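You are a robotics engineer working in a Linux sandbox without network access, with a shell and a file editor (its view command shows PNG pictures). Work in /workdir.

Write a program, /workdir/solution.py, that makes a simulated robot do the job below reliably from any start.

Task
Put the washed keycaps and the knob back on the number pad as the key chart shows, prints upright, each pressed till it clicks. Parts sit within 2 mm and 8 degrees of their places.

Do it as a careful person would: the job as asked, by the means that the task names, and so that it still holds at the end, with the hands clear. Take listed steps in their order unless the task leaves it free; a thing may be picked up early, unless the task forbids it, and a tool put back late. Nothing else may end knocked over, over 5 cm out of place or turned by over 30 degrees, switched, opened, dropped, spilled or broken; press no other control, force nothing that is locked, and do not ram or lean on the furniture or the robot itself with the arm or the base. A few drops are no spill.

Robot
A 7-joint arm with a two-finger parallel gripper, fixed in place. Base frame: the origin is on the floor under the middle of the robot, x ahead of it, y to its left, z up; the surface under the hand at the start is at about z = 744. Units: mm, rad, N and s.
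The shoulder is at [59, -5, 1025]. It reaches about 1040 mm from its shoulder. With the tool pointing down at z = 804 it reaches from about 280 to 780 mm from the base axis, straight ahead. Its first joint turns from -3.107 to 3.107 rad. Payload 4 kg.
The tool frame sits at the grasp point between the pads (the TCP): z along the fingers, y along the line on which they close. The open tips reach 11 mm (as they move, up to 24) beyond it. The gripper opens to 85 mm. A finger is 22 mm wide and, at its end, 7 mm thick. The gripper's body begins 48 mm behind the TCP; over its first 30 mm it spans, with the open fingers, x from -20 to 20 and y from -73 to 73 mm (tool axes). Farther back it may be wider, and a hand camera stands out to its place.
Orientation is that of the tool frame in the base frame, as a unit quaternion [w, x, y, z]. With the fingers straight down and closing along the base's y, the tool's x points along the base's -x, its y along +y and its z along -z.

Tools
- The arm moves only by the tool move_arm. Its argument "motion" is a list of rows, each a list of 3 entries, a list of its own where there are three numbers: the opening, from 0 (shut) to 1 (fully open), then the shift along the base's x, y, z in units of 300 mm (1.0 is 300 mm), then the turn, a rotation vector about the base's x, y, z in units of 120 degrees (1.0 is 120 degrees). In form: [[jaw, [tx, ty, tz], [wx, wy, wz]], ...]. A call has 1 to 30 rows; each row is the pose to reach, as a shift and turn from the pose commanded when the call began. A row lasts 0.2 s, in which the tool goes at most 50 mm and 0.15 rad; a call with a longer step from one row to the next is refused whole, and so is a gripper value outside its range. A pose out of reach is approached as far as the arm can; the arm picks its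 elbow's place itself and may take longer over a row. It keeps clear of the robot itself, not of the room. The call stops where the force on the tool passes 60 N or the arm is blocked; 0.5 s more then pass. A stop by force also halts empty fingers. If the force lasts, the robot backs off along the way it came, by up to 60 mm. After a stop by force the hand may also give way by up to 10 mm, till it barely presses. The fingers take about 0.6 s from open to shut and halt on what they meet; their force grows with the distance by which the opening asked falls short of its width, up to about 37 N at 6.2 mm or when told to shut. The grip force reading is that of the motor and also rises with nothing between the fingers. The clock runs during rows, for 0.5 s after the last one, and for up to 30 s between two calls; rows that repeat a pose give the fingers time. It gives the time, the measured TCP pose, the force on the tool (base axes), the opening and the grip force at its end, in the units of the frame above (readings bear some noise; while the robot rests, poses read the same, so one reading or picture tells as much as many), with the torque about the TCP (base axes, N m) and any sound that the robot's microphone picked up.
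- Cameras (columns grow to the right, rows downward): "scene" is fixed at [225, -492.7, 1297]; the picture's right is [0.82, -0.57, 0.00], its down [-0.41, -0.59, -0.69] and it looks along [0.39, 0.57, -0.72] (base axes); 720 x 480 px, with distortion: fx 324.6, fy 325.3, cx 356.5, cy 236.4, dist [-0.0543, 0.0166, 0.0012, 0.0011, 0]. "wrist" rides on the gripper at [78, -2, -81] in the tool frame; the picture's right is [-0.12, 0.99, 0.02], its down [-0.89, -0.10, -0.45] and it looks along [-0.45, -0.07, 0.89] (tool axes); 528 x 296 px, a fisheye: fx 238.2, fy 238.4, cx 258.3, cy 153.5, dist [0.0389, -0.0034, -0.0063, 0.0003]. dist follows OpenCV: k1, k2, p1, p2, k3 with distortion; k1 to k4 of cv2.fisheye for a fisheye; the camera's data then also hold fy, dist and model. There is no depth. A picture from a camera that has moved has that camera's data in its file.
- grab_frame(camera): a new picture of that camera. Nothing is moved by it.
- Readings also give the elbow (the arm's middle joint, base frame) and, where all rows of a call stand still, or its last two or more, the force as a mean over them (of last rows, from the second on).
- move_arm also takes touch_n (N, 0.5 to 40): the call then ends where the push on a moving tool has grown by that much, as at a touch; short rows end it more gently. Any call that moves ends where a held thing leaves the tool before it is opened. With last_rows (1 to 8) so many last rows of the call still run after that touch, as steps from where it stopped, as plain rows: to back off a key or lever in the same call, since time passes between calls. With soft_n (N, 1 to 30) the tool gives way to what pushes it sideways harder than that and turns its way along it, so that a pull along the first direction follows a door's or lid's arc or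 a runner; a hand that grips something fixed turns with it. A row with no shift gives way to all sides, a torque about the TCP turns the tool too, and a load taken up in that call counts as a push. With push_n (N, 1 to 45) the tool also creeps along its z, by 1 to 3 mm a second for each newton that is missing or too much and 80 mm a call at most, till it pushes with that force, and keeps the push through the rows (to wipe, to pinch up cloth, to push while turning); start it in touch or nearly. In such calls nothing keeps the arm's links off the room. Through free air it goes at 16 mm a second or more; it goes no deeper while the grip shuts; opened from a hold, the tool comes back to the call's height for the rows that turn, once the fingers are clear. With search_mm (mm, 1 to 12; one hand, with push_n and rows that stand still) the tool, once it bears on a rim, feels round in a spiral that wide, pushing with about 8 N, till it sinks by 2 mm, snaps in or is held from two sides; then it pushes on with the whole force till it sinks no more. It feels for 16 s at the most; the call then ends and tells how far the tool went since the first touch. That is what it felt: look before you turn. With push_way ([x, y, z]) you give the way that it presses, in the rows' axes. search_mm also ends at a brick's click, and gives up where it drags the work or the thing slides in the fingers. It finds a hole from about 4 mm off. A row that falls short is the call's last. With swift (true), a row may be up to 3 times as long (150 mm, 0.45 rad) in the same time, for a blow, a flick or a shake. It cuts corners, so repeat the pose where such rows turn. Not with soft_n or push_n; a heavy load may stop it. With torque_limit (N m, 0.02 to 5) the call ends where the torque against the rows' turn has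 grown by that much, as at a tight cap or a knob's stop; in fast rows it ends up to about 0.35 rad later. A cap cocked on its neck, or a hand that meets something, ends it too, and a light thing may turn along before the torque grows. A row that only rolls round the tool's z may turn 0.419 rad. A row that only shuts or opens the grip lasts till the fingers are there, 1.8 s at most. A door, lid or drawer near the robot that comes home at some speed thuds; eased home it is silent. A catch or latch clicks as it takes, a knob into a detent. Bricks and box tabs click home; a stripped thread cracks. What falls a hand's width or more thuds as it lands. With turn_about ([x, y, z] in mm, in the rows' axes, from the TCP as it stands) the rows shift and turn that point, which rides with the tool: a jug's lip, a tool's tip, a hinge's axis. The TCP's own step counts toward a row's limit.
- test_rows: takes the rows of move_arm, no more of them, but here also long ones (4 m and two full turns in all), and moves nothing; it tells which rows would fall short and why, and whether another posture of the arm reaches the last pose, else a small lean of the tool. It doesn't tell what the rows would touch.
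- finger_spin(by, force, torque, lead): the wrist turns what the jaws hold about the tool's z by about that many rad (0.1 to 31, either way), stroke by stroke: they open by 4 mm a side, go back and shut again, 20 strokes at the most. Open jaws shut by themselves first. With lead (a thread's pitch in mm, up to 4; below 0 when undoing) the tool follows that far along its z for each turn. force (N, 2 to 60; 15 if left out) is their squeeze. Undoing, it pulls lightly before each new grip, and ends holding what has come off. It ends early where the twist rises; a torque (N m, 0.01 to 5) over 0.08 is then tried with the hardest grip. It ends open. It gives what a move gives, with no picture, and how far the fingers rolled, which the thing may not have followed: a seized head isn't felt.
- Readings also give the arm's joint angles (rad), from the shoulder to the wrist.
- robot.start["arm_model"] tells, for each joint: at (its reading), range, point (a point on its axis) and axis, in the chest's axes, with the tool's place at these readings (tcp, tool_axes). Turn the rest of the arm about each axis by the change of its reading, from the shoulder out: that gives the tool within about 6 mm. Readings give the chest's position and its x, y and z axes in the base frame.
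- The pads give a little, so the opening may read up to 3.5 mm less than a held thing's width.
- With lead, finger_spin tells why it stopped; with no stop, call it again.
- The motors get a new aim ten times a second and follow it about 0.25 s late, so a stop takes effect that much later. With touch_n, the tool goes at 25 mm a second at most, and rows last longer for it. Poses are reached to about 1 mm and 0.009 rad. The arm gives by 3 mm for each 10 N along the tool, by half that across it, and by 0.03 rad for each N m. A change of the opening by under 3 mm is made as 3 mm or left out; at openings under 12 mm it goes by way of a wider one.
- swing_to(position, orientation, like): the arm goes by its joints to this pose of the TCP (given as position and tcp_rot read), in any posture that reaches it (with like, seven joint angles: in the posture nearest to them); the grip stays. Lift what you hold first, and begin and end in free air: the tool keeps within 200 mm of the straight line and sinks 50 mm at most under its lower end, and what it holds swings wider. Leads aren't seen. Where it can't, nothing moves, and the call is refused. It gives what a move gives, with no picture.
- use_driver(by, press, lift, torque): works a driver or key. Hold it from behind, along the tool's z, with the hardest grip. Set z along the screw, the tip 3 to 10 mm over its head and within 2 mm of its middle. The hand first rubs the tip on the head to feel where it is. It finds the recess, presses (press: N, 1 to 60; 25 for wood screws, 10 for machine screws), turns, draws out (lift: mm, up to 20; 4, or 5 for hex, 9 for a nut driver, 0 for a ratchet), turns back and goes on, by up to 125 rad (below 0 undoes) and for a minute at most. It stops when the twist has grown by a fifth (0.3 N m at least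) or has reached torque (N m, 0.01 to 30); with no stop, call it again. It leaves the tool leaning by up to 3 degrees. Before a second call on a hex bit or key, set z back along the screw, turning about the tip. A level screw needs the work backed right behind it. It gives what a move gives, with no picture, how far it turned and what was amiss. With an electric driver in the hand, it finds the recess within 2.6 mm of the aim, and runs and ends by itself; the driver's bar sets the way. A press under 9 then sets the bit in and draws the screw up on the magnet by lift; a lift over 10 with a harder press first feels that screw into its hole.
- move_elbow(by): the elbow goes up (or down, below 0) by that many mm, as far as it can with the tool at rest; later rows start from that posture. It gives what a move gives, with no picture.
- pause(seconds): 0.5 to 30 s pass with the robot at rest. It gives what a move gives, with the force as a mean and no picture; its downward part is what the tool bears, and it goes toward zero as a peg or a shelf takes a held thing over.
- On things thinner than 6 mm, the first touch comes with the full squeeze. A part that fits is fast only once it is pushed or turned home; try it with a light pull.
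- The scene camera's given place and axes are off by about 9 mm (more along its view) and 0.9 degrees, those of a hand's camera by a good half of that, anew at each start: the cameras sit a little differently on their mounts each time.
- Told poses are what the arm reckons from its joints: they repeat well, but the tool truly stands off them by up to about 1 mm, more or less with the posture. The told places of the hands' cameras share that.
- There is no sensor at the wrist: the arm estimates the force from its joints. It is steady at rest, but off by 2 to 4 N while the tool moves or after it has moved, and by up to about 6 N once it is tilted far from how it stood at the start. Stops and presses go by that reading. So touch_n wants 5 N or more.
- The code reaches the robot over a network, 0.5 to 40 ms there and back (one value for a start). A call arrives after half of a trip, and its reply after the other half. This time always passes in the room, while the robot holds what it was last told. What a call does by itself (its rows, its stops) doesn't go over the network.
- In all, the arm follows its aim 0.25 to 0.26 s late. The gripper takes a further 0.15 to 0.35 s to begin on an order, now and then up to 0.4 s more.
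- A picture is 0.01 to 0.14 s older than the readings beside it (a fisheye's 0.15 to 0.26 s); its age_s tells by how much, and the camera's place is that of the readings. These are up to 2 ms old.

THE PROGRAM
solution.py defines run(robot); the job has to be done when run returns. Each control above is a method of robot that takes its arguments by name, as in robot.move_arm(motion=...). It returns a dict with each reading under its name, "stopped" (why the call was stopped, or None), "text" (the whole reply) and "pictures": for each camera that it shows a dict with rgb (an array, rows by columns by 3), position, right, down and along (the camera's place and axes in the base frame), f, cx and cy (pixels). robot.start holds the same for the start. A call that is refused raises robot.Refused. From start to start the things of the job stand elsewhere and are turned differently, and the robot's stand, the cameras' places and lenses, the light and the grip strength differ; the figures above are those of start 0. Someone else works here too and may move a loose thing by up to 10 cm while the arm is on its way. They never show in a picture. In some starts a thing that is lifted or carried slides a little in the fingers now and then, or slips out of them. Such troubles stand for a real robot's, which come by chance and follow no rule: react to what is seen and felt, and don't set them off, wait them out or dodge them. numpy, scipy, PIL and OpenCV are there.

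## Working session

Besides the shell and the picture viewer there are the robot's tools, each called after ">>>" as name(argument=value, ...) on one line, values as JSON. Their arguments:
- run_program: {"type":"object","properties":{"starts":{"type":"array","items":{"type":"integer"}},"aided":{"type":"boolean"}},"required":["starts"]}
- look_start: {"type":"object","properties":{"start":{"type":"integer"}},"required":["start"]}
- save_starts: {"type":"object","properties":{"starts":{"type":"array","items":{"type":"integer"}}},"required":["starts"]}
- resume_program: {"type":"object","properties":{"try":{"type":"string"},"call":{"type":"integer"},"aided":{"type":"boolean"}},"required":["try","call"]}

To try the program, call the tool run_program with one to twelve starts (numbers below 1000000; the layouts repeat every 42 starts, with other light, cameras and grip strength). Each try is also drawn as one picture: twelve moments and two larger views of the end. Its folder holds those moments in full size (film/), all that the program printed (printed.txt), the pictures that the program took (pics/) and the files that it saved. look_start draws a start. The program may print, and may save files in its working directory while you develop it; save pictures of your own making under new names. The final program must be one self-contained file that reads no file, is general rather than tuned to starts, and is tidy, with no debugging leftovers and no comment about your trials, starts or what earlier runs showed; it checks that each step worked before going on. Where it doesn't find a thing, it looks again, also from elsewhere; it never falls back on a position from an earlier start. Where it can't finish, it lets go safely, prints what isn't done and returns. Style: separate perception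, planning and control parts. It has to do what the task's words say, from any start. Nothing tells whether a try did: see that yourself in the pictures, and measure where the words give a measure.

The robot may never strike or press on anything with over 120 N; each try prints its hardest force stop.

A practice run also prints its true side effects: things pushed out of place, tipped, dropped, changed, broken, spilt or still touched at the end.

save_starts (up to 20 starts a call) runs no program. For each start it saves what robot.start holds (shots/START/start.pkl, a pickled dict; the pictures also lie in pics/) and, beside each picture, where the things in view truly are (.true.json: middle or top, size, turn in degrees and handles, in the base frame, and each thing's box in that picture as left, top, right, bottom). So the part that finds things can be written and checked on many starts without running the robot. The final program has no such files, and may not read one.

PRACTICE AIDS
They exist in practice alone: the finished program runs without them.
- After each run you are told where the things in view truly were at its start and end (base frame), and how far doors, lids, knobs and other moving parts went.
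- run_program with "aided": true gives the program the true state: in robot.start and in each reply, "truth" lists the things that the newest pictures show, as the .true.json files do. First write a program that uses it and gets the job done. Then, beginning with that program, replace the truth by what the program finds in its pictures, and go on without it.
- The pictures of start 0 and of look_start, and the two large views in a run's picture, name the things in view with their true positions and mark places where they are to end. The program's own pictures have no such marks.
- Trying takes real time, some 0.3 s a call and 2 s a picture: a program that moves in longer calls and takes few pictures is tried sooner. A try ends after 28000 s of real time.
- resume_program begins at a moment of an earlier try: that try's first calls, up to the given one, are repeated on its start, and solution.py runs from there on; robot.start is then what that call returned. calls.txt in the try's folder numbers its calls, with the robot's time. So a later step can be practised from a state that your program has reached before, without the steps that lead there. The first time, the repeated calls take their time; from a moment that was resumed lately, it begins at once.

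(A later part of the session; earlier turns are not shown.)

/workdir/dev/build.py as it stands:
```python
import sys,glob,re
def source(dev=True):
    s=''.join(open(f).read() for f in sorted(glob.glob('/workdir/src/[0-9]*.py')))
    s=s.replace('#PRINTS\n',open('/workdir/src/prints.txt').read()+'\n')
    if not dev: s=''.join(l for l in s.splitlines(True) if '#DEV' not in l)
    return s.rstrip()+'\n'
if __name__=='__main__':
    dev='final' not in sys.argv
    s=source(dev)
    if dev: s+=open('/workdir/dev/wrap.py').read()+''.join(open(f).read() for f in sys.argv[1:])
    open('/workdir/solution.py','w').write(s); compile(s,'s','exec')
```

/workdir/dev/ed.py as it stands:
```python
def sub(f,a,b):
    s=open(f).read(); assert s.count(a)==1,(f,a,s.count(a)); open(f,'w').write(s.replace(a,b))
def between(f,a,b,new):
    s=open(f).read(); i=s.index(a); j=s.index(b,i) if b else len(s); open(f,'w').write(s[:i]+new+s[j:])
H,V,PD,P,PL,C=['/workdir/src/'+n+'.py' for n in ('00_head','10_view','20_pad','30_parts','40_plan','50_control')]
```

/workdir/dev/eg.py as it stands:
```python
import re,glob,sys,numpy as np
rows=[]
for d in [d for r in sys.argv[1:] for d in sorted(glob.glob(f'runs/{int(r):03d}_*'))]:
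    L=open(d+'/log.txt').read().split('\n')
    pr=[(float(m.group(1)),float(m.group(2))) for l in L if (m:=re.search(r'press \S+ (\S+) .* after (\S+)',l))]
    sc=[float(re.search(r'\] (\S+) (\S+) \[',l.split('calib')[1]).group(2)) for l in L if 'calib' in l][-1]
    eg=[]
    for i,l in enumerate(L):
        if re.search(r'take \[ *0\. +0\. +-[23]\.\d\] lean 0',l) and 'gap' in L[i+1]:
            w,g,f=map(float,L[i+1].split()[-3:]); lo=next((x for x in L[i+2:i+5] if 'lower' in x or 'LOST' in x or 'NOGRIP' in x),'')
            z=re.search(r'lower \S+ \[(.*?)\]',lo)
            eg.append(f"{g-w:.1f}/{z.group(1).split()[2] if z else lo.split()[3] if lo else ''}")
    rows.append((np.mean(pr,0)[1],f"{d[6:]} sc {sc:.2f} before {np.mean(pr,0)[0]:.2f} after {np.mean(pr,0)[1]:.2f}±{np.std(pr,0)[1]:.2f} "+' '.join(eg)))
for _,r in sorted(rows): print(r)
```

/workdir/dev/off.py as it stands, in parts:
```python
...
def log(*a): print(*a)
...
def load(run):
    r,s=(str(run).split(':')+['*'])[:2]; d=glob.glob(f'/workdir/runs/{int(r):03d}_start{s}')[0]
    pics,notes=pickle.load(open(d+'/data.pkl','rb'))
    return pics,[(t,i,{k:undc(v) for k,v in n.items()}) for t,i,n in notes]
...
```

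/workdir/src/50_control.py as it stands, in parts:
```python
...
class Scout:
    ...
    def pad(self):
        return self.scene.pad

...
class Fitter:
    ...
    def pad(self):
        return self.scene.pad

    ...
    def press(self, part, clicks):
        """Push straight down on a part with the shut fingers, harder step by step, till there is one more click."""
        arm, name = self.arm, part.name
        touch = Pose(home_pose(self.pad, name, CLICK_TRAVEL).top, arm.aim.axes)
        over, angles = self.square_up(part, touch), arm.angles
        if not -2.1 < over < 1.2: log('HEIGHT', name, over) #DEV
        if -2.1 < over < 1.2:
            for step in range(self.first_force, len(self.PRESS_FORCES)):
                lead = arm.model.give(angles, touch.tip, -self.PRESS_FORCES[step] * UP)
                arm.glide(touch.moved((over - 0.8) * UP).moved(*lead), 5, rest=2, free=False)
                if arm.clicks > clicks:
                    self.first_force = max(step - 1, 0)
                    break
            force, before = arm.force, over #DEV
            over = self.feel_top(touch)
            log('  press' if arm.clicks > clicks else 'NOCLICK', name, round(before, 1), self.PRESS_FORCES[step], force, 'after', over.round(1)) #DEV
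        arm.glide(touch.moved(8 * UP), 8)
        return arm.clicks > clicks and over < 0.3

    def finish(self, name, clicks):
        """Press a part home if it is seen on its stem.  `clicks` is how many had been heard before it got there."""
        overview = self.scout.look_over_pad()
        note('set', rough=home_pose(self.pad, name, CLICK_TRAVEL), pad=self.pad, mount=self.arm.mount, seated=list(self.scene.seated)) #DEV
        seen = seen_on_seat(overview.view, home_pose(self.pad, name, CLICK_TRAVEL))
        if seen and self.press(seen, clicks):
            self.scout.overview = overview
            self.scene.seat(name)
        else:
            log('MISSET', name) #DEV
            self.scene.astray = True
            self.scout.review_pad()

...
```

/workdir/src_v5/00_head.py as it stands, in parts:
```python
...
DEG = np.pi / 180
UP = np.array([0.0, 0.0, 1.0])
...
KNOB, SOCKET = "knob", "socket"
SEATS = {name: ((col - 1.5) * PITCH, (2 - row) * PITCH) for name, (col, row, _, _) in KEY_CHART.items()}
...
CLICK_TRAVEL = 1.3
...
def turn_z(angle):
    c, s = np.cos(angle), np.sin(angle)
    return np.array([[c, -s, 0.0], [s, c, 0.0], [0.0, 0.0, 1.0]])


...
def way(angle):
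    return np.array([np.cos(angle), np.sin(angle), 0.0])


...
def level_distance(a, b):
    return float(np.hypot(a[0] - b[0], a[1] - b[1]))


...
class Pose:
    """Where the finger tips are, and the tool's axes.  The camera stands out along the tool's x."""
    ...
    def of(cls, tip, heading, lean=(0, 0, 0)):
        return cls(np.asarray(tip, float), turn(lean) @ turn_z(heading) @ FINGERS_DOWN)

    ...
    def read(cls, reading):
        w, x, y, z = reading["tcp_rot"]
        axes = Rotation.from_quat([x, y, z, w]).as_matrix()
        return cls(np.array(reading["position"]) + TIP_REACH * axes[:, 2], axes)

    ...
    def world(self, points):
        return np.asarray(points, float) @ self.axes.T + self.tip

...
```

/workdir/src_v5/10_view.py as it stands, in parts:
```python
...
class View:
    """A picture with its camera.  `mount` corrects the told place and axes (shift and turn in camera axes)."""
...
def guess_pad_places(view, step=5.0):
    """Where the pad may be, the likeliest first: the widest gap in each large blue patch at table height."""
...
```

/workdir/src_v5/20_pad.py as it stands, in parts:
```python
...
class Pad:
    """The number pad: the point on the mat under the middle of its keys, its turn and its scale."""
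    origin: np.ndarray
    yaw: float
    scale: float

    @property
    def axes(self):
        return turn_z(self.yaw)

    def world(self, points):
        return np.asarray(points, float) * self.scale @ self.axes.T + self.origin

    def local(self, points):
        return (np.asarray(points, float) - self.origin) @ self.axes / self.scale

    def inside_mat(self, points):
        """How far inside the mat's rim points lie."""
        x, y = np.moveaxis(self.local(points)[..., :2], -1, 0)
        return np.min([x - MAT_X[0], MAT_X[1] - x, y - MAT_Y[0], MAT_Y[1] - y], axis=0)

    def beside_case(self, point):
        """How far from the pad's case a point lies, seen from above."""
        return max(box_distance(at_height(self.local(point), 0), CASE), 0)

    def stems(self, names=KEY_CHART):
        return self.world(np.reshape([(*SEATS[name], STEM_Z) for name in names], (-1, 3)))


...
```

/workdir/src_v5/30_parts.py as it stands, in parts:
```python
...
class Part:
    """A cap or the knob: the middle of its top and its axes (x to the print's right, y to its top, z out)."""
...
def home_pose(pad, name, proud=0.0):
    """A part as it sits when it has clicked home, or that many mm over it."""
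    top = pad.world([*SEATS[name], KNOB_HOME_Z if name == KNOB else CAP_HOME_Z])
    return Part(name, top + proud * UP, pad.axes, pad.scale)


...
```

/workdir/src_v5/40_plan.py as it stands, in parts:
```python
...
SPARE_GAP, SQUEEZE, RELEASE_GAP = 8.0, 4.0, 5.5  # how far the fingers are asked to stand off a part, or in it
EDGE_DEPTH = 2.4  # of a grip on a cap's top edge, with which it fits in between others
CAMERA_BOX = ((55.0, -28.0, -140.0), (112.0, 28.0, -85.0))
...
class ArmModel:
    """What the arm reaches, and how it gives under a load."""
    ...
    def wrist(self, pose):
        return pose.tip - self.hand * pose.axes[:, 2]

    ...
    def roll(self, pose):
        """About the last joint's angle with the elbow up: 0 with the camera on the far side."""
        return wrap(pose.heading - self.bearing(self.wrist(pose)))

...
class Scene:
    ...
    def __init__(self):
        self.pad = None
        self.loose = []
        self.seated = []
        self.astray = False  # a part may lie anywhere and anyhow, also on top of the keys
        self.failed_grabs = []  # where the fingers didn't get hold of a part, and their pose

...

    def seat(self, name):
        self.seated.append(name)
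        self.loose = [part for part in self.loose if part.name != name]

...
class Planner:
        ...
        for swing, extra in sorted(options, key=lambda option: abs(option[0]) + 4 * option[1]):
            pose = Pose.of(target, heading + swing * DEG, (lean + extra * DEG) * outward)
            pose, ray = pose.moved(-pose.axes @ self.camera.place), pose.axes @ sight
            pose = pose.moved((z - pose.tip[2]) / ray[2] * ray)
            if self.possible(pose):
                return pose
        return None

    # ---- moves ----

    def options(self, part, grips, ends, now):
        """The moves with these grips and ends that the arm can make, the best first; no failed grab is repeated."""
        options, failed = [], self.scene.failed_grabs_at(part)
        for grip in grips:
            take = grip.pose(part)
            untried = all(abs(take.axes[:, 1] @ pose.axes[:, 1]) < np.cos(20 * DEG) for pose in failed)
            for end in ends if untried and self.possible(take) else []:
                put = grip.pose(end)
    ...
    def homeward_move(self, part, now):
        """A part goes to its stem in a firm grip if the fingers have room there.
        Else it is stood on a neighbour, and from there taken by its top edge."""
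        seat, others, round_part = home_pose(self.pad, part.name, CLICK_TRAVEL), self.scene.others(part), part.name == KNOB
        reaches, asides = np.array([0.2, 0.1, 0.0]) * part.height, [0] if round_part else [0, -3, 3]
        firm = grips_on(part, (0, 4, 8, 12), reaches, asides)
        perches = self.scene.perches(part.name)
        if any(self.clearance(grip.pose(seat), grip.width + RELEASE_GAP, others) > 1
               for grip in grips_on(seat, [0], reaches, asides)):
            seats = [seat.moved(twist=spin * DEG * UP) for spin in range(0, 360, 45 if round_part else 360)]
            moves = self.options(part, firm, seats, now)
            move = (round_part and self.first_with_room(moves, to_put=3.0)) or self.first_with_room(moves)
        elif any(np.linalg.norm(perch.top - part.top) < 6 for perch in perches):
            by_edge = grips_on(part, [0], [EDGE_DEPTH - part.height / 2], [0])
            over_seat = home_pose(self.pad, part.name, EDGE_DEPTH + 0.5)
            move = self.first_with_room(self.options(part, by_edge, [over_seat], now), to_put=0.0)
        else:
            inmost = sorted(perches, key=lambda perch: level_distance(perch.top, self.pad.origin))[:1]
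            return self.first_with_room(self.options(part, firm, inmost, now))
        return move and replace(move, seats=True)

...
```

```bash
cd /workdir && tail -22 runs/019_start163/log.txt | cut -c1-220; python3 dev/eg.py 14 19; cat dev/off.py; ls shots | wc -l; ls shots/37 shots/37/pics; python3 - <<'P'
import json
d=json.load(open('/workdir/shots/37/pics/000_scene.true.json'))
print(type(d), str(d)[:1500])
P
```

```text
[391 633s p56]   press 2 -0.0 22.0 [ 0.6  0.5 24.2] after -1.1
[394 636s p57] inspect 3 3 m0.04 i2.42 moved [-0.4  0.   0. ] 0 lead 1.25  
[395 640s p57]   take [ 0.   0.  -7.6] lean 0 roll -109 0.7 [-0.428, 1.269, 0.29, 0.433, -0.281, 1.454, -1.819]
[397 642s p57]   gap 16.6 17.3 32.5
[400 652s p57]   lower 1 [0.7 0.3 0.1] [-1.1 -0.7  4. ] 17.3
[405 657s p58] inspect 3 3 m0.04 i2.86 moved [1.  0.4 0. ] 0 lead 1.0  
[406 659s p58]   take [ 0.   0.  -2.4] lean 0 roll 101 0.22 [-0.332, 1.072, -0.38, 0.817, 0.347, 1.3, 1.607]
[408 662s p58]   gap 15.0 14.4 19.9
[410 666s p58]   lower 1 [-0.   0.  -0.4] [-0.8  0.8  4.5] 14.4
[414 670s p59]   set 3 m0.03 i2.71 [-0.  -0.6] 0.5
[420 680s p59]   press 3 0.1 29.0 [ 1.9 -1.1 30.9] after -1.1
[423 684s p60] inspect knob knob m0.04 i0.00 moved [0.4 0.2 0. ] -16 lead 1.0  
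[424 687s p60]   take [  1.   0. -10.] lean 8 roll -13 0.7 [0.133, 1.243, -0.009, 0.497, 0.04, 1.265, -0.232]
[426 689s p60]   gap 19.2 19.2 27.1
[428 696s p60]   lower 1 [-0.1 -0.  -0.5] [-2.2 -0.   2.4] 19.2
[432 702s p61]   set knob 0.94
[433 703s p61] STOPPED None ['out of reach, approached as far as the arm can: row 3 (row 3: joint 4 at its end (1 is at the shoulder); short by 5.0 mm and 0.0 rad)'] [-0.216, 1.408, -0.291, 0.035, 0.29, 1.695, 1.761]
[434 705s p61] STOPPED None ['out of reach, approached as far as the arm can: row 3 (row 3: joint 4 at its end (1 is at the shoulder); short by 14.0 mm and 0.0 rad)'] [-0.216, 1.374, -0.209, 0.028, 0.206, 1.728, 1.765]
[437 712s p61] STOPPED None ['out of reach, approached as far as the arm can: row 11 (row 11: joint 4 at its end (1 is at the shoulder); short by 6.0 mm and 0.0 rad)'] [-0.211, 1.405, -0.003, 0.028, 0.003, 1.707, 1.765]
[438 714s p61] STOPPED None ['out of reach, approached as far as the arm can: row 3 (row 3: joint 4 at its end (1 is at the shoulder); short by 14.0 mm and 0.0 rad)'] [-0.208, 1.367, 0.12, 0.03, -0.115, 1.737, 1.766]
[440 719s p61] GIVEUP the arm can't get to the work
[441 720s p61] cpu 26
19_start168 sc 0.95 before -0.84 after -1.95±0.13 -4.3/NOGRIP -1.0/LOST -0.7/-1.1 -4.3/NOGRIP -0.7/-0.9 -0.7/-0.8 -1.0/-0.9 -0.7/-0.7 -0.7/-0.7
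19_start155 sc 0.94 before -0.77 after -1.83±0.35 -0.4/-0.5 -4.3/NOGRIP -0.4/-0.7 -4.3/NOGRIP -1.1/-0.8 -0.4/-0.9 -0.4/-0.6 -4.6/NOGRIP -1.1/-0.6
19_start169 sc 0.98 before -0.44 after -1.55±0.10 -0.7/-0.5 -0.3/0. -0.7/-0.8 -0.7/-1.3 -0.7/-0.6 -4.2/NOGRIP -0.7/-0.5
14_start98 sc 0.93 before -0.36 after -1.54±0.13 -0.9/-0.9 -0.9/-0.9 -0.9/-0.5 -0.9/-0.8 -0.4/-0. -0.9/-0.3
19_start157 sc 0.98 before -0.36 after -1.51±0.12 -0.6/-0.4 -0.6/-0.7 -0.6/-0.4 -0.6/-0.7 -0.6/-0.6 -0.6/-0.5
14_start96 sc 0.95 before -0.40 after -1.49±0.10 -0.8/-1. -0.8/-1. -0.8/-0.9 -0.4/0.3 -0.8/-1. -0.8/-0.8
19_start165 sc 0.98 before -0.22 after -1.41±0.07 -0.7/-0.4 -0.2/0. -0.7/-0.6 -0.7/-0.2 -0.7/-0.6 -0.7/-0.8
14_start97 sc 0.94 before -0.35 after -1.39±0.07 -0.5/0.1 -1.0/-0.8 -0.5/0.1 -0.5/-0. -0.5/-1.1 -1.0/-0.9
14_start105 sc 0.95 before -0.18 after -1.32±0.12 -0.7/-0.7 -0.3/-0.1 -0.7/-1. -0.7/-1.2 -0.3/-0.5 -0.3/-0.4
19_start160 sc 0.99 before -0.16 after -1.32±0.10 -0.3/-0.4 -0.6/-0.5 -0.6/LOST -0.3/-0.1 -0.3/-0.5 -0.6/-0.7
14_start103 sc 0.98 before -0.13 after -1.30±0.12 -0.7/-0.9 -0.7/-1.2 -0.7/-0.7 -0.7/-0.8 -0.4/0.1 -0.7/-0.8
14_start100 sc 0.94 before -0.14 after -1.27±0.17 -0.7/-0.3 -0.7/0.1 -0.7/-0.3 -0.7/-0.4 -1.0/-0.8 -0.7/-0.2
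19_start151 sc 0.97 before -0.17 after -1.27±0.09 -0.4/-0.5 -0.4/-0.2 -0.4/-0.5 -0.4/-0.3 -0.9/-0.9 -0.4/-0.5
19_start170 sc 0.97 before -0.12 after -1.27±0.12 -0.6/-0.1 0.0/-0.3 -0.6/0.2 -0.6/-0.1 0.0/0.5 0.0/0.2
19_start150 sc 0.95 before -0.04 after -1.21±0.09 -0.7/-0.4 -0.7/-0.1 -0.7/-0.1 -0.7/-0.2 -0.2/0. -0.7/-0.5
14_start101 sc 0.93 before -0.10 after -1.18±0.11 -0.2/0. -0.2/-0.1 -0.2/0.3 -0.2/0.4 -0.2/-0.1 -0.2/0.2
14_start104 sc 0.95 before -0.09 after -1.18±0.15 -0.3/0.1 -0.6/-0.1 -0.3/0.2 -0.6/-0.5 -0.6/-0.3 -0.6/-0.2
14_start107 sc 0.93 before -0.03 after -1.17±0.12 -0.3/0. -0.3/-0.3 -0.3/-0.2 -0.3/0. -0.3/0. -0.3/-0.1
14_start99 sc 0.97 before -0.01 after -1.13±0.15 -0.8/-1. -0.4/-0.5 -0.4/-0.4 -0.4/0.1 -0.4/-0.3 -0.4/-0.3
19_start158 sc 0.95 before -0.01 after -1.13±0.11 -0.6/-0.3 -0.2/0.4 -0.2/0. -0.6/-0.2 -0.6/-0.5 -0.6/-0.7
19_start153 sc 0.97 before 0.08 after -1.11±0.16 -0.4/-0.2 -0.4/0. 0.0/0.1 0.0/0.3 -0.4/-0.4 -0.4/-0.3
14_start102 sc 0.97 before 0.09 after -1.06±0.16 -0.5/-1.9 -0.5/-0.5 -0.5/-0.4 -0.5/-0.7 -0.9/-0.8 -0.5/0.2
19_start163 sc 0.98 before 0.11 after -1.02±0.10 -0.6/-0.6 -0.6/-0.3 -0.6/-0.3 -0.1/-0.2 -0.1/-0.3 -0.6/-0.4
14_start106 sc 0.99 before 0.08 after -1.02±0.13 -0.2/-0. -0.2/-0.2 -0.2/-0. -0.2/-0.1 -0.7/-0.4 -0.2/-0.
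import pickle,json,os,time,sys,glob
sys.path.insert(0,'/workdir/dev')
import build
exec(build.source())
np.set_printoptions(suppress=True,precision=2,linewidth=200)
def log(*a): print(*a)
def note(*a,**k): pass
def pose_of(l):
    q=l['tcp_rot'];R=Rotation.from_quat([*q[1:],q[0]]).as_matrix(); return Pose(np.array(l['position'])+TIP_REACH*R[:,2],R)
def undc(v):
    if isinstance(v,tuple) and len(v)==3 and isinstance(v[0],str) and v[0]=='DC':
        import dataclasses
        c=globals()[v[1]]; f={x.name for x in dataclasses.fields(c)}
        return c(**{k:x for k,x in v[2].items() if k in f})
    return v
def load(run):
    r,s=(str(run).split(':')+['*'])[:2]; d=glob.glob(f'/workdir/runs/{int(r):03d}_start{s}')[0]
    pics,notes=pickle.load(open(d+'/data.pkl','rb'))
    return pics,[(t,i,{k:undc(v) for k,v in n.items()}) for t,i,n in notes]
def view_of(p,mount=np.zeros(6)):
    return View(p[0],mount).hide_hand(pose_of(p[1]),p[1]['finger_gap'])
def sheet(ims,nc,out='/workdir/out/a.png'):
    ims=list(ims)
    while len(ims)%nc: ims.append(np.zeros_like(ims[0]))
    cv2.imwrite(out,np.vstack([np.hstack(ims[i:i+nc]) for i in range(0,len(ims),nc)])[...,::-1])
def crop(v,centre,half=40,z=4,parts=(),text='',gain=1.0):
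    c=np.round(v.project(centre)).astype(int)
    big=cv2.copyMakeBorder(v.rgb,200,200,200,200,cv2.BORDER_CONSTANT)
    c=np.clip(c,-100,[600,400])
    im=big[c[1]+200-half:c[1]+200+half,c[0]+200-half:c[0]+200+half]
    im=cv2.resize(np.clip(im*gain,0,255).astype(np.uint8),None,fx=z,fy=z,interpolation=cv2.INTER_CUBIC)
    for p,col in parts:
        if p is None: continue
        for d in (0,p.height):
            q=np.int32(np.round(((v.project(p.ring(d))-c+half+.5)*z-.5)*16)); cv2.polylines(im,[q],True,col,1,cv2.LINE_AA,4)
    cv2.putText(im,text,(3,13),0,.45,(255,255,0))
    return im
46
shots/37:
pics
start.pkl

shots/37/pics:
000_scene.json
000_scene.png
000_scene.true.json
000_wrist.json
000_wrist.png
000_wrist.true.json
<class 'dict'> {'time_s': 0.0, 'things': [{'name': 'keycap', 'centre': [647.0, -318.0, 759.0], 'size': [18.0, 18.0, 11.0], 'yaw': -30.0, 'tilt': 0, 'foot_top_z': [754.0, 765.0], 'box': [525, 398, 541, 414]}, {'name': 'keycap', 'centre': [658.0, -273.0, 759.0], 'size': [18.0, 18.0, 11.0], 'yaw': -21.0, 'tilt': 0, 'foot_top_z': [754.0, 765.0], 'box': [535, 377, 549, 391]}, {'name': 'keycap', 'centre': [647.0, 28.0, 759.0], 'size': [18.0, 18.0, 11.0], 'yaw': 49.0, 'tilt': 0, 'foot_top_z': [754.0, 765.0], 'box': [545, 258, 556, 268]}, {'name': 'keycap', 'centre': [779.0, -283.0, 759.0], 'size': [18.0, 18.0, 11.0], 'yaw': 119.0, 'tilt': 0, 'foot_top_z': [754.0, 765.0], 'box': [601, 414, 620, 426]}, {'name': 'long keycap', 'centre': [639.0, -205.0, 759.0], 'size': [18.0, 36.0, 11.0], 'yaw': -156.0, 'tilt': 0, 'foot_top_z': [754.0, 765.0], 'box': [529, 337, 545, 357]}, {'name': 'long keycap', 'centre': [702.0, -265.0, 759.0], 'size': [18.0, 36.0, 11.0], 'yaw': -73.0, 'tilt': 0, 'foot_top_z': [754.0, 765.0], 'box': [554, 383, 579, 398]}, {'name': 'wide keycap',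 'centre': [804.0, -217.0, 759.0], 'size': [36.0, 18.0, 11.0], 'yaw': 163.0, 'tilt': 0, 'foot_top_z': [754.0, 765.0], 'box': [611, 379, 638, 402]}, {'name': 'keycap', 'centre': [646.0, 72.0, 759.0], 'size': [18.0, 18.0, 11.0], 'yaw': 157.0, 'tilt': 0, 'foot_top_z': [754.0, 765.0], 'box': [546, 245, 557, 254]}, {'name': 'keycap', 'centre': [719.0, -33.0, 759.0], 'size': [18.0, 18.0, 11.0], 'yaw': 42.0, 'tilt': 0, 'foot_top_z': [754.0, 765.0], 
```

```bash
cd /workdir && export OMP_NUM_THREADS=1 && cat > dev/t30.py <<'P'
exec(open('/workdir/dev/off.py').read())
rows=[]
for s in sorted(int(x) for x in os.listdir('shots')):
    st=pickle.load(open(f'shots/{s}/start.pkl','rb'))
    T=json.load(open(f'shots/{s}/pics/000_scene.true.json'))['things']
    p=[t for t in T if 'pad' in t['name']]
    if s==0: print(p, set(t['name'] for t in T))
    if not p: print(s,'none'); continue
    p=p[0]; m=ArmModel(st)
    c=np.array(p['centre']); 
    rows.append((level_distance(c,m.shoulder),s,p['centre'],p['yaw'],p['size'],p['foot_top_z'],m.shoulder.round(0),round(m.span),round(m.hand)))
for r in sorted(rows,key=lambda r:-r[0])[:12]: print(round(r[0]),*r[1:])
print(sorted(round(r[0]) for r in rows))
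P
python3 dev/t30.py; grep -E "calib|touch" runs/019_start163/log.txt
```

```text
[] {'keycap', 'long keycap', 'wide keycap'}
0 none
1 none
2 none
3 none
4 none
5 none
6 none
7 none
8 none
9 none
10 none
11 none
12 none
13 none
14 none
15 none
16 none
17 none
18 none
19 none
20 none
21 none
22 none
23 none
24 none
25 none
26 none
27 none
28 none
29 none
30 none
31 none
32 none
33 none
34 none
35 none
36 none
37 none
38 none
39 none
40 none
41 none
42 none
43 none
84 none
126 none
[]
[23 31s p10] calib 11 [ 709.5 -125.1  754.1] -90.76 0.976 [-2.1 -1.8  1.8] [-0.3  0.1  0.1] res 0.93 0.37
[40 62s p17] touch -0.5564266155178075 [-2.7 -1.6  5.2]
[40 62s p17] calib 11 [ 709.5 -125.1  753.6] -90.77 0.976 [-2.1 -2.   2.3] [-0.3  0.1  0.1] res 0.93 0.38
```

```bash
cd /workdir && export OMP_NUM_THREADS=1 && cat > dev/t30.py <<'P'
exec(open('/workdir/dev/off.py').read())
import re
known={}
for d in sorted(glob.glob('runs/*_start*')):
    if not os.path.exists(d+'/log.txt'): continue
    s=int(d.split('start')[1]); L=[l for l in open(d+'/log.txt') if '] calib' in l]
    if L:
        m=re.search(r'calib \d+ \[(.*?)\] (\S+) (\S+)',L[-1])
        if m: known.setdefault(s%42,{})[s]=(np.array(m.group(1).split(),float),float(m.group(2)))
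rows=[]
for s in range(42):
    st=pickle.load(open(f'shots/{s}/start.pkl','rb')); m=ArmModel(st)
    g=guess_pad_places(View(st['pictures']['scene']))[0]
    rows.append((level_distance(g,m.shoulder),s,g[:2].round(),m.shoulder.round(),round(m.span),[(k,v[0].round(),round(v[1])) for k,v in known.get(s,{}).items()]))
for r in sorted(rows,key=lambda r:-r[0])[:12]+sorted(rows,key=lambda r:-r[0])[-5:]: print(round(r[0]),*r[1:])
print('never run',[s for s in range(42) if s not in known])
P
python3 dev/t30.py
```

```text
674 0 [730. -75.] [  60.    0. 1025.] 735 [(0, array([700., -86., 750.]), -86), (168, array([700., -88., 750.]), -86)]
674 8 [725. 110.] [  60.    0. 1025.] 735 [(8, array([698.,  92., 747.]), -82)]
665 24 [725.  20.] [  60.    0. 1025.] 735 [(24, array([705.,  20., 743.]), -85), (150, array([706.,  19., 743.]), -86)]
654 37 [ 705. -110.] [  60.   -0. 1025.] 735 [(163, array([ 710., -125.,  754.]), -91)]
650 39 [710.   5.] [  60.    0. 1025.] 735 [(165, array([676.,  38., 745.]), -81)]
646 34 [ 695. -120.] [  60.    0. 1025.] 735 [(160, array([ 670., -108.,  751.]), -99)]
645 36 [620. 320.] [  60.   -0. 1025.] 735 [(36, array([615., 318., 737.]), -56)]
638 2 [695. -60.] [  60.    0. 1025.] 735 [(2, array([659., -83., 752.]), -102), (170, array([660., -83., 752.]), -101)]
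632 35 [680. 120.] [  60.   -0. 1025.] 735 [(35, array([666., 114., 739.]), -78)]
628 9 [685.  65.] [  60.   -0. 1025.] 735 [(9, array([674.,  68., 746.]), -76)]
623 10 [ 300. -575.] [  60.   -0. 1025.] 735 [(10, array([ 292., -559.,  738.]), -168)]
623 27 [ 260. -590.] [  60.   -0. 1025.] 735 [(27, array([ 276., -566.,  742.]), -169), (153, array([ 276., -567.,  742.]), -168)]
572 33 [625. -90.] [  60.   -0. 1025.] 735 [(33, array([603., -77., 750.]), -97)]
570 5 [  85. -570.] [  60.   -0. 1025.] 735 [(5, array([  93., -565.,  751.]), -172)]
554 41 [610. -70.] [  60.   -0. 1025.] 735 [(41, array([580., -69., 752.]), -93)]
553 25 [ 570. -215.] [  60.    0. 1025.] 735 [(151, array([ 570., -218.,  749.]), -103)]
536 29 [595. -25.] [  60.    0. 1025.] 735 [(29, array([593., -14., 740.]), -86), (155, array([594., -16., 741.]), -87)]
never run []
```

```bash
cd /workdir && export OMP_NUM_THREADS=1 && cat > dev/t31.py <<'P'
exec(open('/workdir/dev/t30.py').read().split('rows=[]')[0])
rows=[]
for s in range(42):
    st=pickle.load(open(f'shots/{s}/start.pkl','rb')); m=ArmModel(st)
    o,y=list(known[s].values())[-1]; pad=Pad(o,y*DEG,1.0)
    def mg(n,h):
        p=Pose.of(pad.world([*SEATS[n],h]),0); return round(m.span-np.linalg.norm(m.wrist(p)-m.shoulder))
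    rows.append(([(mg(n,33),mg(n,49),mg(n,68)) for n in (KNOB,'-','Num','9','7')],s))
for r in sorted(rows)[:8]: print(r)
P
python3 dev/t31.py; grep -E "take|press" runs/019_start163/log.txt | head -14 | cut -c1-150;  grep -E "press knob" runs/01[49]*/log.txt | cut -c1-150
```

```text
([(-5, -7, -10), (24, 22, 19), (34, 32, 28), (47, 44, 41), (53, 50, 47)], 37)
([(10, 8, 5), (40, 37, 34), (50, 48, 45), (62, 60, 57), (69, 67, 63)], 0)
([(13, 11, 9), (44, 42, 39), (46, 44, 41), (64, 62, 59), (65, 63, 60)], 24)
([(16, 14, 11), (46, 44, 41), (46, 44, 40), (66, 63, 60), (65, 62, 59)], 8)
([(20, 18, 16), (51, 49, 46), (54, 52, 49), (71, 69, 66), (73, 71, 68)], 36)
([(33, 31, 29), (63, 61, 58), (74, 72, 69), (85, 83, 80), (93, 90, 87)], 3)
([(40, 37, 34), (70, 68, 64), (71, 68, 65), (90, 87, 84), (90, 87, 84)], 34)
([(40, 38, 35), (70, 68, 64), (77, 74, 71), (91, 89, 86), (96, 93, 90)], 9)
[46 74s p19]   take [ 1.1  0.  -5.3] lean 12 roll -43 0.5 [-0.302, 1.318, 0.093, 0.333, 0.054, 1.342, -0.764]
[61 100s p20]   press - 0.1 22.0 [ 3.2 -0.7 24.4] after -1.0
[66 110s p21]   take [ 0.   0.  -6.5] lean 0 roll -47 0.64 [-0.178, 0.963, 0.354, 1.157, -0.335, 1.075, -0.607]
[80 134s p22]   press + 0.2 22.0 [ 1.8 -1.2 22.3] after -1.1
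[84 141s p23]   take [ 0.   0.  -6.5] lean 0 roll 39 0.64 [-0.374, 1.175, 0.068, 0.637, -0.065, 1.328, 0.712]
[97 163s p24]   press Enter 0.1 22.0 [ 2.4 -1.7 24.4] after -0.9
[101 169s p25]   take [ 3.   0.  -6.5] lean 0 roll 46 0.6 [0.044, 0.89, 0.005, 1.285, -0.003, 0.967, 0.812]
[116 194s p26]   press x 0.1 22.0 [ 0.8 -2.6 23.1] after -1.1
[120 201s p27]   take [ 0.   0.  -6.5] lean 0 roll 3 0.61 [-0.328, 1.061, 0.272, 0.913, -0.255, 1.194, 0.182]
[134 222s p28]   press / 0.1 22.0 [ 2.1 -1.  23.4] after -1.0
[138 229s p29]   take [ 0.   0.  -6.5] lean 0 roll -1 0.61 [-0.407, 1.091, 0.264, 0.845, -0.248, 1.227, 0.096]
[152 251s p30]   press Num 0.2 22.0 [ 1.2 -1.5 23.7] after -0.9
[156 258s p31]   take [ 3.   0.  -6.5] lean 0 roll 10 0.6 [0.178, 1.047, 0.093, 0.93, -0.086, 1.168, 0.218]
[169 281s p32]   press 6 0.1 22.0 [ 0.7 -0.8 24.4] after -1.2
runs/014_start100/log.txt:[431 651s p71]   press knob -0.1 14.0 [ 2.4  1.1 15.4] after -1.1
runs/014_start101/log.txt:[435 702s p60]   press knob -0.0 22.0 [ 1.2 -0.2 20.5] after -1.0
runs/014_start102/log.txt:[440 705s p61]   press knob -0.1 29.0 [ 3.4 -1.  28.5] after -1.2
runs/014_start103/log.txt:[437 698s p60]   press knob -0.2 29.0 [ 1.4  1.  28.1] after -1.4
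runs/014_start104/log.txt:[427 668s p62]   press knob -0.1 29.0 [ 1.3 -1.3 27.1] after -1.1
runs/014_start105/log.txt:[429 661s p63]   press knob -0.3 14.0 [ 0.3 -0.6 13.2] after -1.4
runs/014_start106/log.txt:[426 685s p60]   press knob 0.2 14.0 [-0.6 -0.9 14.6] after -0.8
runs/014_start107/log.txt:[436 686s p60]   press knob -0.0 22.0 [ 1.  -1.3 22.1] after -0.9
runs/014_start96/log.txt:[422 649s p60]   press knob -0.2 22.0 [ 1.1  1.4 22. ] after -1.5
runs/014_start97/log.txt:[445 708s p61]   press knob -0.4 14.0 [ 0.   0.1 14.3] after -1.3
runs/014_start98/log.txt:[438 689s p60]   press knob -0.6 29.0 [ 2.9 -2.7 28.2] after -1.7
runs/014_start99/log.txt:[470 766s p70]   press knob -0.1 14.0 [ 2.5 -0.9 11.9] after -1.0
runs/019_start150/log.txt:[460 744s p63]   press knob 0.1 22.0 [ 0.6 -0.5 22.5] after -1.0
runs/019_start151/log.txt:[423 674s p60]   press knob -0.1 29.0 [-0.1  0.8 29. ] after -1.2
runs/019_start153/log.txt:[436 720s p62]   press knob 0.3 29.0 [ 0.3 -2.1 27.9] after -1.0
runs/019_start155/log.txt:[445 708s p64]   press knob -1.1 14.0 [ 1.3 -1.1 15. ] after -2.1
runs/019_start157/log.txt:[480 832s p71]   press knob -0.6 22.0 [ 0.8 -0.2 21.8] after -1.6
runs/019_start158/log.txt:[444 691s p65]   press knob -0.1 14.0 [ 0.7 -0.5 15. ] after -1.0
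runs/019_start160/log.txt:[438 731s p71]   press knob -0.2 29.0 [ 0.9  0.5 29.6] after -1.4
runs/019_start165/log.txt:[488 824s p76]   press knob -0.3 14.0 [-0.3  3.2 14. ] after -1.4
runs/019_start168/log.txt:[513 815s p80]   press knob -0.8 22.0 [ 0.9 -2.3 24.2] after -2.1
runs/019_start169/log.txt:[442 741s p62]   press knob -0.4 29.0 [ 1.3 -0.8 27.2] after -1.4
runs/019_start170/log.txt:[434 690s p60]   press knob -0.3 14.0 [ 0.6 -1.9 14.2] after -1.4
```

```bash
cd /workdir && export OMP_NUM_THREADS=1 && python3 - <<'P'
exec(open('/workdir/dev/ed.py').read())
sub(PD,'''    yaw: float
    scale: float

    @property
    def axes(self):
        return turn_z(self.yaw)''','''    yaw: float
    scale: float
    rise: float = 0.0  # how much higher the fingers find its keys than its scale suggests

    @property
    def axes(self):
        return turn_z(self.yaw)''')
sub(P,"return Part(name, top + proud * UP, pad.axes, pad.scale)","return Part(name, top + (pad.rise + proud) * UP, pad.axes, pad.scale)")
sub(PL,"EDGE_DEPTH = 2.4 ","EDGE_DEPTH = 2.6 ")
sub(PL,"EDGE_DEPTH + 0.5)","EDGE_DEPTH + 0.3)")
sub(PL,'''    # ---- moves ----
''','''    def press_pose(self, top, now):
        """The shut fingers on a part's top.  They lean only at the end of the arm's reach, and then bear on
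        its middle with their low edge."""
        bearing = self.model.bearing(top)
        heading, outward = bearing + np.copysign(np.pi / 2, self.model.roll(now)), way(bearing)
        poses = [Pose.of(top, now.heading)]
        poses += [Pose.of(top + 5.5 * (outward + lean * UP), heading, lean * np.cross(outward, UP))
                  for lean in np.array([4, 8, 12]) * DEG]
        return next(filter(self.possible, poses), poses[-1])

    # ---- moves ----
''')
sub(PL,'''        self.seated = []
        self.astray''','''        self.seated = []
        self.rises = []  # of the pad's keys, as each press has felt it
        self.astray''')
sub(PL,'''    def seat(self, name):
        self.seated.append(name)
''','''    def seat(self, name, top_z):
        """Note that a part has clicked home, and at which height the fingers felt its top."""
        self.rises.append(self.pad.rise + top_z - home_pose(self.pad, name).top[2])
        self.pad = replace(self.pad, rise=float(np.median(self.rises)))
        self.seated.append(name)
''')
sub(C,'''        """Push straight down on a part with the shut fingers, harder step by step, till there is one more click."""
        arm, name = self.arm, part.name
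        touch = Pose(home_pose(self.pad, name, CLICK_TRAVEL).top, arm.aim.axes)
''','''        """Push straight down on a part with the shut fingers, harder step by step, till there is one more click.
        Tell the height of its top then; None unless it has clicked and sits as low as it should."""
        arm, top = self.arm, home_pose(self.pad, part.name, CLICK_TRAVEL).top
        name = part.name #DEV
        touch = self.planner.press_pose(top, arm.aim)
''')
sub(C,"        return arm.clicks > clicks and over < 0.3\n","        return top[2] + over if arm.clicks > clicks and over < 0.3 else None\n")
sub(C,'''        if seen and self.press(seen, clicks):
            self.scout.overview = overview
            self.scene.seat(name)''','''        top_z = seen and self.press(seen, clicks)
        if top_z is not None:
            self.scene.seat(name, top_z)
            self.scout.overview = replace(overview, pad=self.pad)''')
P
python3 dev/build.py
```

```text
(no output)
```

>>> run_program(starts=[163,168,155,205,247,210])

```text
start 163: the program ran to its end; ended at 785 s after 480 calls; force stops 0; side effects: none; picture: runs/020_start163/film.png
truly, at the start (base frame, mm): keycap middle [647.0, -318.0, 759.0], turned -30.0 degrees; keycap middle [658.0, -273.0, 759.0], turned -21.0 degrees; keycap middle [647.0, 28.0, 759.0], turned 49.0 degrees; keycap middle [779.0, -283.0, 759.0], turned 119.0 degrees; long keycap middle [639.0, -205.0, 759.0], turned -156.0 degrees; long keycap middle [702.0, -265.0, 759.0], turned -73.0 degrees; wide keycap middle [804.0, -217.0, 759.0], turned 163.0 degrees; keycap middle [646.0, 72.0, 759.0], turned 157.0 degrees; keycap middle [719.0, -33.0, 759.0], turned 42.0 degrees; keycap middle [775.0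, -28.0, 759.0], turned 35.0 degrees; keycap middle [695.0, -328.0, 759.0], turned 44.0 degrees; keycap middle [703.0, -216.0, 759.0], turned 98.0 degrees; keycap middle [630.0, -22.0, 759.0], turned 78.0 degrees; keycap middle [710.0, 95.0, 759.0], turned 18.0 degrees; keycap middle [809.0, 29.0, 759.0], turned 23.0 degrees; keycap middle [787.0, -327.0, 759.0], turned 166.0 degrees
truly, at the end (base frame, mm): keycap middle [747.0, -98.0, 780.0], turned -91.0 degrees; keycap middle [747.0, -116.0, 780.0], turned -91.0 degrees; keycap middle [746.0, -135.0, 780.0], turned -91.0 degrees; keycap middle [746.0, -153.0, 780.0], turned -91.0 degrees; long keycap middle [718.0, -153.0, 780.0], turned -91.0 degrees; long keycap middle [681.0, -152.0, 780.0], turned -91.0 degrees; wide keycap middle [672.0, -106.0, 780.0], turned -91.0 degrees; keycap middle [672.0, -134.0, 780.0], turned -91.0 degrees; keycap middle [691.0, -97.0, 780.0], turned -91.0 degrees; keycap middle [691.0, -115.0, 780.0], turned -91.0 degrees; keycap middle [691.0, -134.0, 780.0], turned -92.0 degrees; keycap middle [710.0, -97.0, 780.0], turned -91.0 degrees; keycap middle [710.0, -116.0, 780.0], turned -91.0 degrees; keycap middle [709.0, -134.0, 780.0], turned -91.0 degrees; keycap middle [728.0, -97.0, 780.0], turned -90.0 degrees; keycap middle [728.0, -116.0, 780.0], turned -91.0 degrees
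All keycaps and the knob have clicked home.
{'STOPPED': 2, 'NOCLICK': 1, 'MISS': 1, 'MISSET': 1}

start 168: the program ran to its end; ended at 762 s after 485 calls; force stops 0; side effects: none; picture: runs/020_start168/film.png
truly, at the start (base frame, mm): keycap middle [710.0, -282.0, 755.0], turned -46.0 degrees; keycap middle [804.0, -301.0, 755.0], turned -101.0 degrees; keycap middle [640.0, -13.0, 755.0], turned 55.0 degrees; keycap middle [715.0, -180.0, 755.0], turned -122.0 degrees; long keycap middle [762.0, -177.0, 755.0], turned 113.0 degrees; long keycap middle [638.0, -170.0, 755.0], turned -121.0 degrees; wide keycap middle [730.0, -246.0, 755.0], turned 168.0 degrees; keycap middle [696.0, 75.0, 755.0], turned -76.0 degrees; keycap middle [774.0, -5.0, 755.0], turned -145.0 degrees; keycap middle [706.0, 129.0, 755.0], turned 36.0 degrees; keycap middle [797.0, -214.0, 755.0], turned 28.0 degrees; keycap middle [695.0, 28.0, 755.0], turned 90.0 degrees; keycap middle [784.0, 47.0, 755.0], turned -141.0 degrees; keycap middle [651.0, -306.0, 755.0], turned 180.0 degrees; keycap middle [599.0, 119.0, 755.0], turned -74.0 degrees; keycap middle [632.0, 86.0, 755.0], turned -41.0 degrees
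truly, at the end (base frame, mm): keycap middle [734.0, -58.0, 775.0], turned -86.0 degrees; keycap middle [735.0, -76.0, 775.0], turned -87.0 degrees; keycap middle [737.0, -94.0, 775.0], turned -86.0 degrees; keycap middle [738.0, -112.0, 775.0], turned -86.0 degrees; long keycap middle [711.0, -114.0, 775.0], turned -86.0 degrees; long keycap middle [675.0, -116.0, 775.0], turned -86.0 degrees; wide keycap middle [662.0, -72.0, 775.0], turned -86.0 degrees; keycap middle [664.0, -99.0, 775.0], turned -86.0 degrees; keycap middle [680.0, -61.0, 775.0], turned -86.0 degrees; keycap middle [681.0, -79.0, 775.0], turned -88.0 degrees; keycap middle [682.0, -97.0, 775.0], turned -87.0 degrees; keycap middle [698.0, -60.0, 775.0], turned -86.0 degrees; keycap middle [699.0, -78.0, 775.0], turned -87.0 degrees; keycap middle [700.0, -96.0, 775.0], turned -87.0 degrees; keycap middle [716.0, -59.0, 775.0], turned -86.0 degrees; keycap middle [717.0, -77.0, 775.0], turned -86.0 degrees
All keycaps and the knob have clicked home.
{'NOGRIP': 1, 'SQUARE': 1}

start 155: the program ran to its end; ended at 689 s after 443 calls; force stops 0; side effects: none; picture: runs/020_start155/film.png
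truly, at the start (base frame, mm): keycap middle [649.0, 78.0, 745.0], turned -69.0 degrees; keycap middle [531.0, -162.0, 745.0], turned -144.0 degrees; keycap middle [623.0, -105.0, 745.0], turned -41.0 degrees; keycap middle [586.0, 133.0, 745.0], turned 139.0 degrees; long keycap middle [550.0, -106.0, 745.0], turned -39.0 degrees; long keycap middle [671.0, -101.0, 745.0], turned -68.0 degrees; wide keycap middle [619.0, -150.0, 745.0], turned -110.0 degrees; keycap middle [541.0, 55.0, 745.0], turned -107.0 degrees; keycap middle [610.0, 92.0, 745.0], turned 70.0 degrees; keycap middle [532.0, -226.0, 745.0], turned -65.0 degrees; keycap middle [647.0, 194.0, 745.0], turned 96.0 degrees; keycap middle [603.0, -231.0, 745.0], turned -99.0 degrees; keycap middle [668.0, -147.0, 745.0], turned 69.0 degrees; keycap middle [679.0, -197.0, 745.0], turned 84.0 degrees; keycap middle [537.0, 106.0, 745.0], turned 49.0 degrees; keycap middle [675.0, 131.0, 745.0], turned 63.0 degrees
truly, at the end (base frame, mm): keycap middle [628.0, 14.0, 765.0], turned -87.0 degrees; keycap middle [629.0, -4.0, 765.0], turned -86.0 degrees; keycap middle [630.0, -22.0, 765.0], turned -87.0 degrees; keycap middle [631.0, -40.0, 765.0], turned -87.0 degrees; long keycap middle [604.0, -41.0, 765.0], turned -86.0 degrees; long keycap middle [568.0, -44.0, 765.0], turned -86.0 degrees; wide keycap middle [557.0, 1.0, 765.0], turned -86.0 degrees; keycap middle [558.0, -26.0, 765.0], turned -86.0 degrees; keycap middle [574.0, 11.0, 765.0], turned -87.0 degrees; keycap middle [575.0, -7.0, 765.0], turned -87.0 degrees; keycap middle [576.0, -25.0, 765.0], turned -86.0 degrees; keycap middle [592.0, 12.0, 765.0], turned -87.0 degrees; keycap middle [593.0, -6.0, 765.0], turned -87.0 degrees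; keycap middle [594.0, -24.0, 765.0], turned -87.0 degrees; keycap middle [610.0, 13.0, 765.0], turned -86.0 degrees; keycap middle [611.0, -5.0, 765.0], turned -86.0 degrees
All keycaps and the knob have clicked home.
{}

start 205: the program ran to its end; ended at 786 s after 494 calls; force stops 0; side effects: none; picture: runs/020_start205/film.png
truly, at the start (base frame, mm): keycap middle [647.0, -318.0, 759.0], turned -30.0 degrees; keycap middle [658.0, -273.0, 759.0], turned -21.0 degrees; keycap middle [647.0, 28.0, 759.0], turned 49.0 degrees; keycap middle [779.0, -283.0, 759.0], turned 119.0 degrees; long keycap middle [639.0, -205.0, 759.0], turned -156.0 degrees; long keycap middle [702.0, -265.0, 759.0], turned -73.0 degrees; wide keycap middle [804.0, -217.0, 759.0], turned 163.0 degrees; keycap middle [646.0, 72.0, 759.0], turned 157.0 degrees; keycap middle [719.0, -33.0, 759.0], turned 42.0 degrees; keycap middle [775.0, -28.0, 759.0], turned 35.0 degrees; keycap middle [695.0, -328.0, 759.0], turned 44.0 degrees; keycap middle [703.0, -216.0, 759.0], turned 98.0 degrees; keycap middle [630.0, -22.0, 759.0], turned 78.0 degrees; keycap middle [710.0, 95.0, 759.0], turned 18.0 degrees; keycap middle [809.0, 29.0, 759.0], turned 23.0 degrees; keycap middle [787.0, -327.0, 759.0], turned 166.0 degrees
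truly, at the end (base frame, mm): keycap middle [747.0, -98.0, 780.0], turned -91.0 degrees; keycap middle [747.0, -116.0, 780.0], turned -91.0 degrees; keycap middle [746.0, -135.0, 780.0], turned -91.0 degrees; keycap middle [746.0, -154.0, 780.0], turned -91.0 degrees; long keycap middle [718.0, -153.0, 780.0], turned -91.0 degrees; long keycap middle [681.0, -153.0, 780.0], turned -91.0 degrees; wide keycap middle [673.0, -106.0, 780.0], turned -90.0 degrees; keycap middle [672.0, -134.0, 780.0], turned -91.0 degrees; keycap middle [691.0, -97.0, 780.0], turned -92.0 degrees; keycap middle [691.0, -115.0, 780.0], turned -91.0 degrees; keycap middle [691.0, -134.0, 780.0], turned -90.0 degrees; keycap middle [710.0, -97.0, 780.0], turned -91.0 degrees; keycap middle [710.0, -116.0, 780.0], turned -91.0 degrees; keycap middle [709.0, -134.0, 780.0], turned -92.0 degrees; keycap middle [728.0, -98.0, 780.0], turned -91.0 degrees; keycap middle [728.0, -116.0, 780.0], turned -91.0 degrees
All keycaps and the knob have clicked home.
{'NOGRIP': 1, 'BACK': 1, 'MISSET': 1, 'SQUARE': 1}

start 247: the program ran to its end; ended at 737 s after 465 calls; force stops 0; side effects: none; picture: runs/020_start247/film.png
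truly, at the start (base frame, mm): keycap middle [647.0, -318.0, 759.0], turned -30.0 degrees; keycap middle [658.0, -273.0, 759.0], turned -21.0 degrees; keycap middle [647.0, 28.0, 759.0], turned 49.0 degrees; keycap middle [779.0, -283.0, 759.0], turned 119.0 degrees; long keycap middle [639.0, -205.0, 759.0], turned -156.0 degrees; long keycap middle [702.0, -265.0, 759.0], turned -73.0 degrees; wide keycap middle [804.0, -217.0, 759.0], turned 163.0 degrees; keycap middle [646.0, 72.0, 759.0], turned 157.0 degrees; keycap middle [719.0, -33.0, 759.0], turned 42.0 degrees; keycap middle [775.0, -28.0, 759.0], turned 35.0 degrees; keycap middle [695.0, -328.0, 759.0], turned 44.0 degrees; keycap middle [703.0, -216.0, 759.0], turned 98.0 degrees; keycap middle [630.0, -22.0, 759.0], turned 78.0 degrees; keycap middle [710.0, 95.0, 759.0], turned 18.0 degrees; keycap middle [809.0, 29.0, 759.0], turned 23.0 degrees; keycap middle [787.0, -327.0, 759.0], turned 166.0 degrees
truly, at the end (base frame, mm): keycap middle [748.0, -98.0, 780.0], turned -91.0 degrees; keycap middle [747.0, -116.0, 780.0], turned -92.0 degrees; keycap middle [747.0, -135.0, 780.0], turned -91.0 degrees; keycap middle [747.0, -153.0, 780.0], turned -93.0 degrees; long keycap middle [719.0, -153.0, 780.0], turned -91.0 degrees; long keycap middle [681.0, -152.0, 780.0], turned -91.0 degrees; wide keycap middle [673.0, -105.0, 780.0], turned -92.0 degrees; keycap middle [673.0, -133.0, 780.0], turned -91.0 degrees; keycap middle [692.0, -96.0, 780.0], turned -92.0 degrees; keycap middle [692.0, -115.0, 780.0], turned -91.0 degrees; keycap middle [691.0, -134.0, 780.0], turned -92.0 degrees; keycap middle [710.0, -97.0, 780.0], turned -91.0 degrees; keycap middle [710.0, -115.0, 780.0], turned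 -91.0 degrees; keycap middle [710.0, -134.0, 780.0], turned -91.0 degrees; keycap middle [729.0, -97.0, 780.0], turned -91.0 degrees; keycap middle [729.0, -116.0, 780.0], turned -92.0 degrees
All keycaps and the knob have clicked home.
{'BACK': 1, 'MISSET': 1, 'MISS': 1}

start 210: the program ran to its end; ended at 732 s after 455 calls; force stops 0; side effects: none; picture: runs/020_start210/film.png
truly, at the start (base frame, mm): keycap middle [710.0, -282.0, 755.0], turned -46.0 degrees; keycap middle [804.0, -301.0, 755.0], turned -101.0 degrees; keycap middle [640.0, -13.0, 755.0], turned 55.0 degrees; keycap middle [715.0, -180.0, 755.0], turned -122.0 degrees; long keycap middle [762.0, -177.0, 755.0], turned 113.0 degrees; long keycap middle [638.0, -170.0, 755.0], turned -121.0 degrees; wide keycap middle [730.0, -246.0, 755.0], turned 168.0 degrees; keycap middle [696.0, 75.0, 755.0], turned -76.0 degrees; keycap middle [774.0, -5.0, 755.0], turned -145.0 degrees; keycap middle [706.0, 129.0, 755.0], turned 36.0 degrees; keycap middle [797.0, -214.0, 755.0], turned 28.0 degrees; keycap middle [695.0, 28.0, 755.0], turned 90.0 degrees; keycap middle [784.0, 47.0, 755.0], turned -141.0 degrees; keycap middle [651.0, -306.0, 755.0], turned 180.0 degrees; keycap middle [599.0, 119.0, 755.0], turned -74.0 degrees; keycap middle [632.0, 86.0, 755.0], turned -41.0 degrees
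truly, at the end (base frame, mm): keycap middle [735.0, -58.0, 775.0], turned -87.0 degrees; keycap middle [736.0, -76.0, 775.0], turned -87.0 degrees; keycap middle [737.0, -94.0, 775.0], turned -86.0 degrees; keycap middle [738.0, -112.0, 775.0], turned -86.0 degrees; long keycap middle [711.0, -114.0, 775.0], turned -86.0 degrees; long keycap middle [675.0, -116.0, 775.0], turned -87.0 degrees; wide keycap middle [663.0, -72.0, 775.0], turned -86.0 degrees; keycap middle [664.0, -99.0, 775.0], turned -86.0 degrees; keycap middle [680.0, -61.0, 775.0], turned -87.0 degrees; keycap middle [681.0, -79.0, 775.0], turned -86.0 degrees; keycap middle [683.0, -98.0, 775.0], turned -88.0 degrees; keycap middle [698.0, -60.0, 775.0], turned -87.0 degrees; keycap middle [700.0, -78.0, 775.0], turned -87.0 degrees; keycap middle [701.0, -96.0, 775.0], turned -86.0 degrees; keycap middle [716.0, -59.0, 775.0], turned -86.0 degrees; keycap middle [718.0, -77.0, 775.0], turned -87.0 degrees
All keycaps and the knob have clicked home.
{}
```

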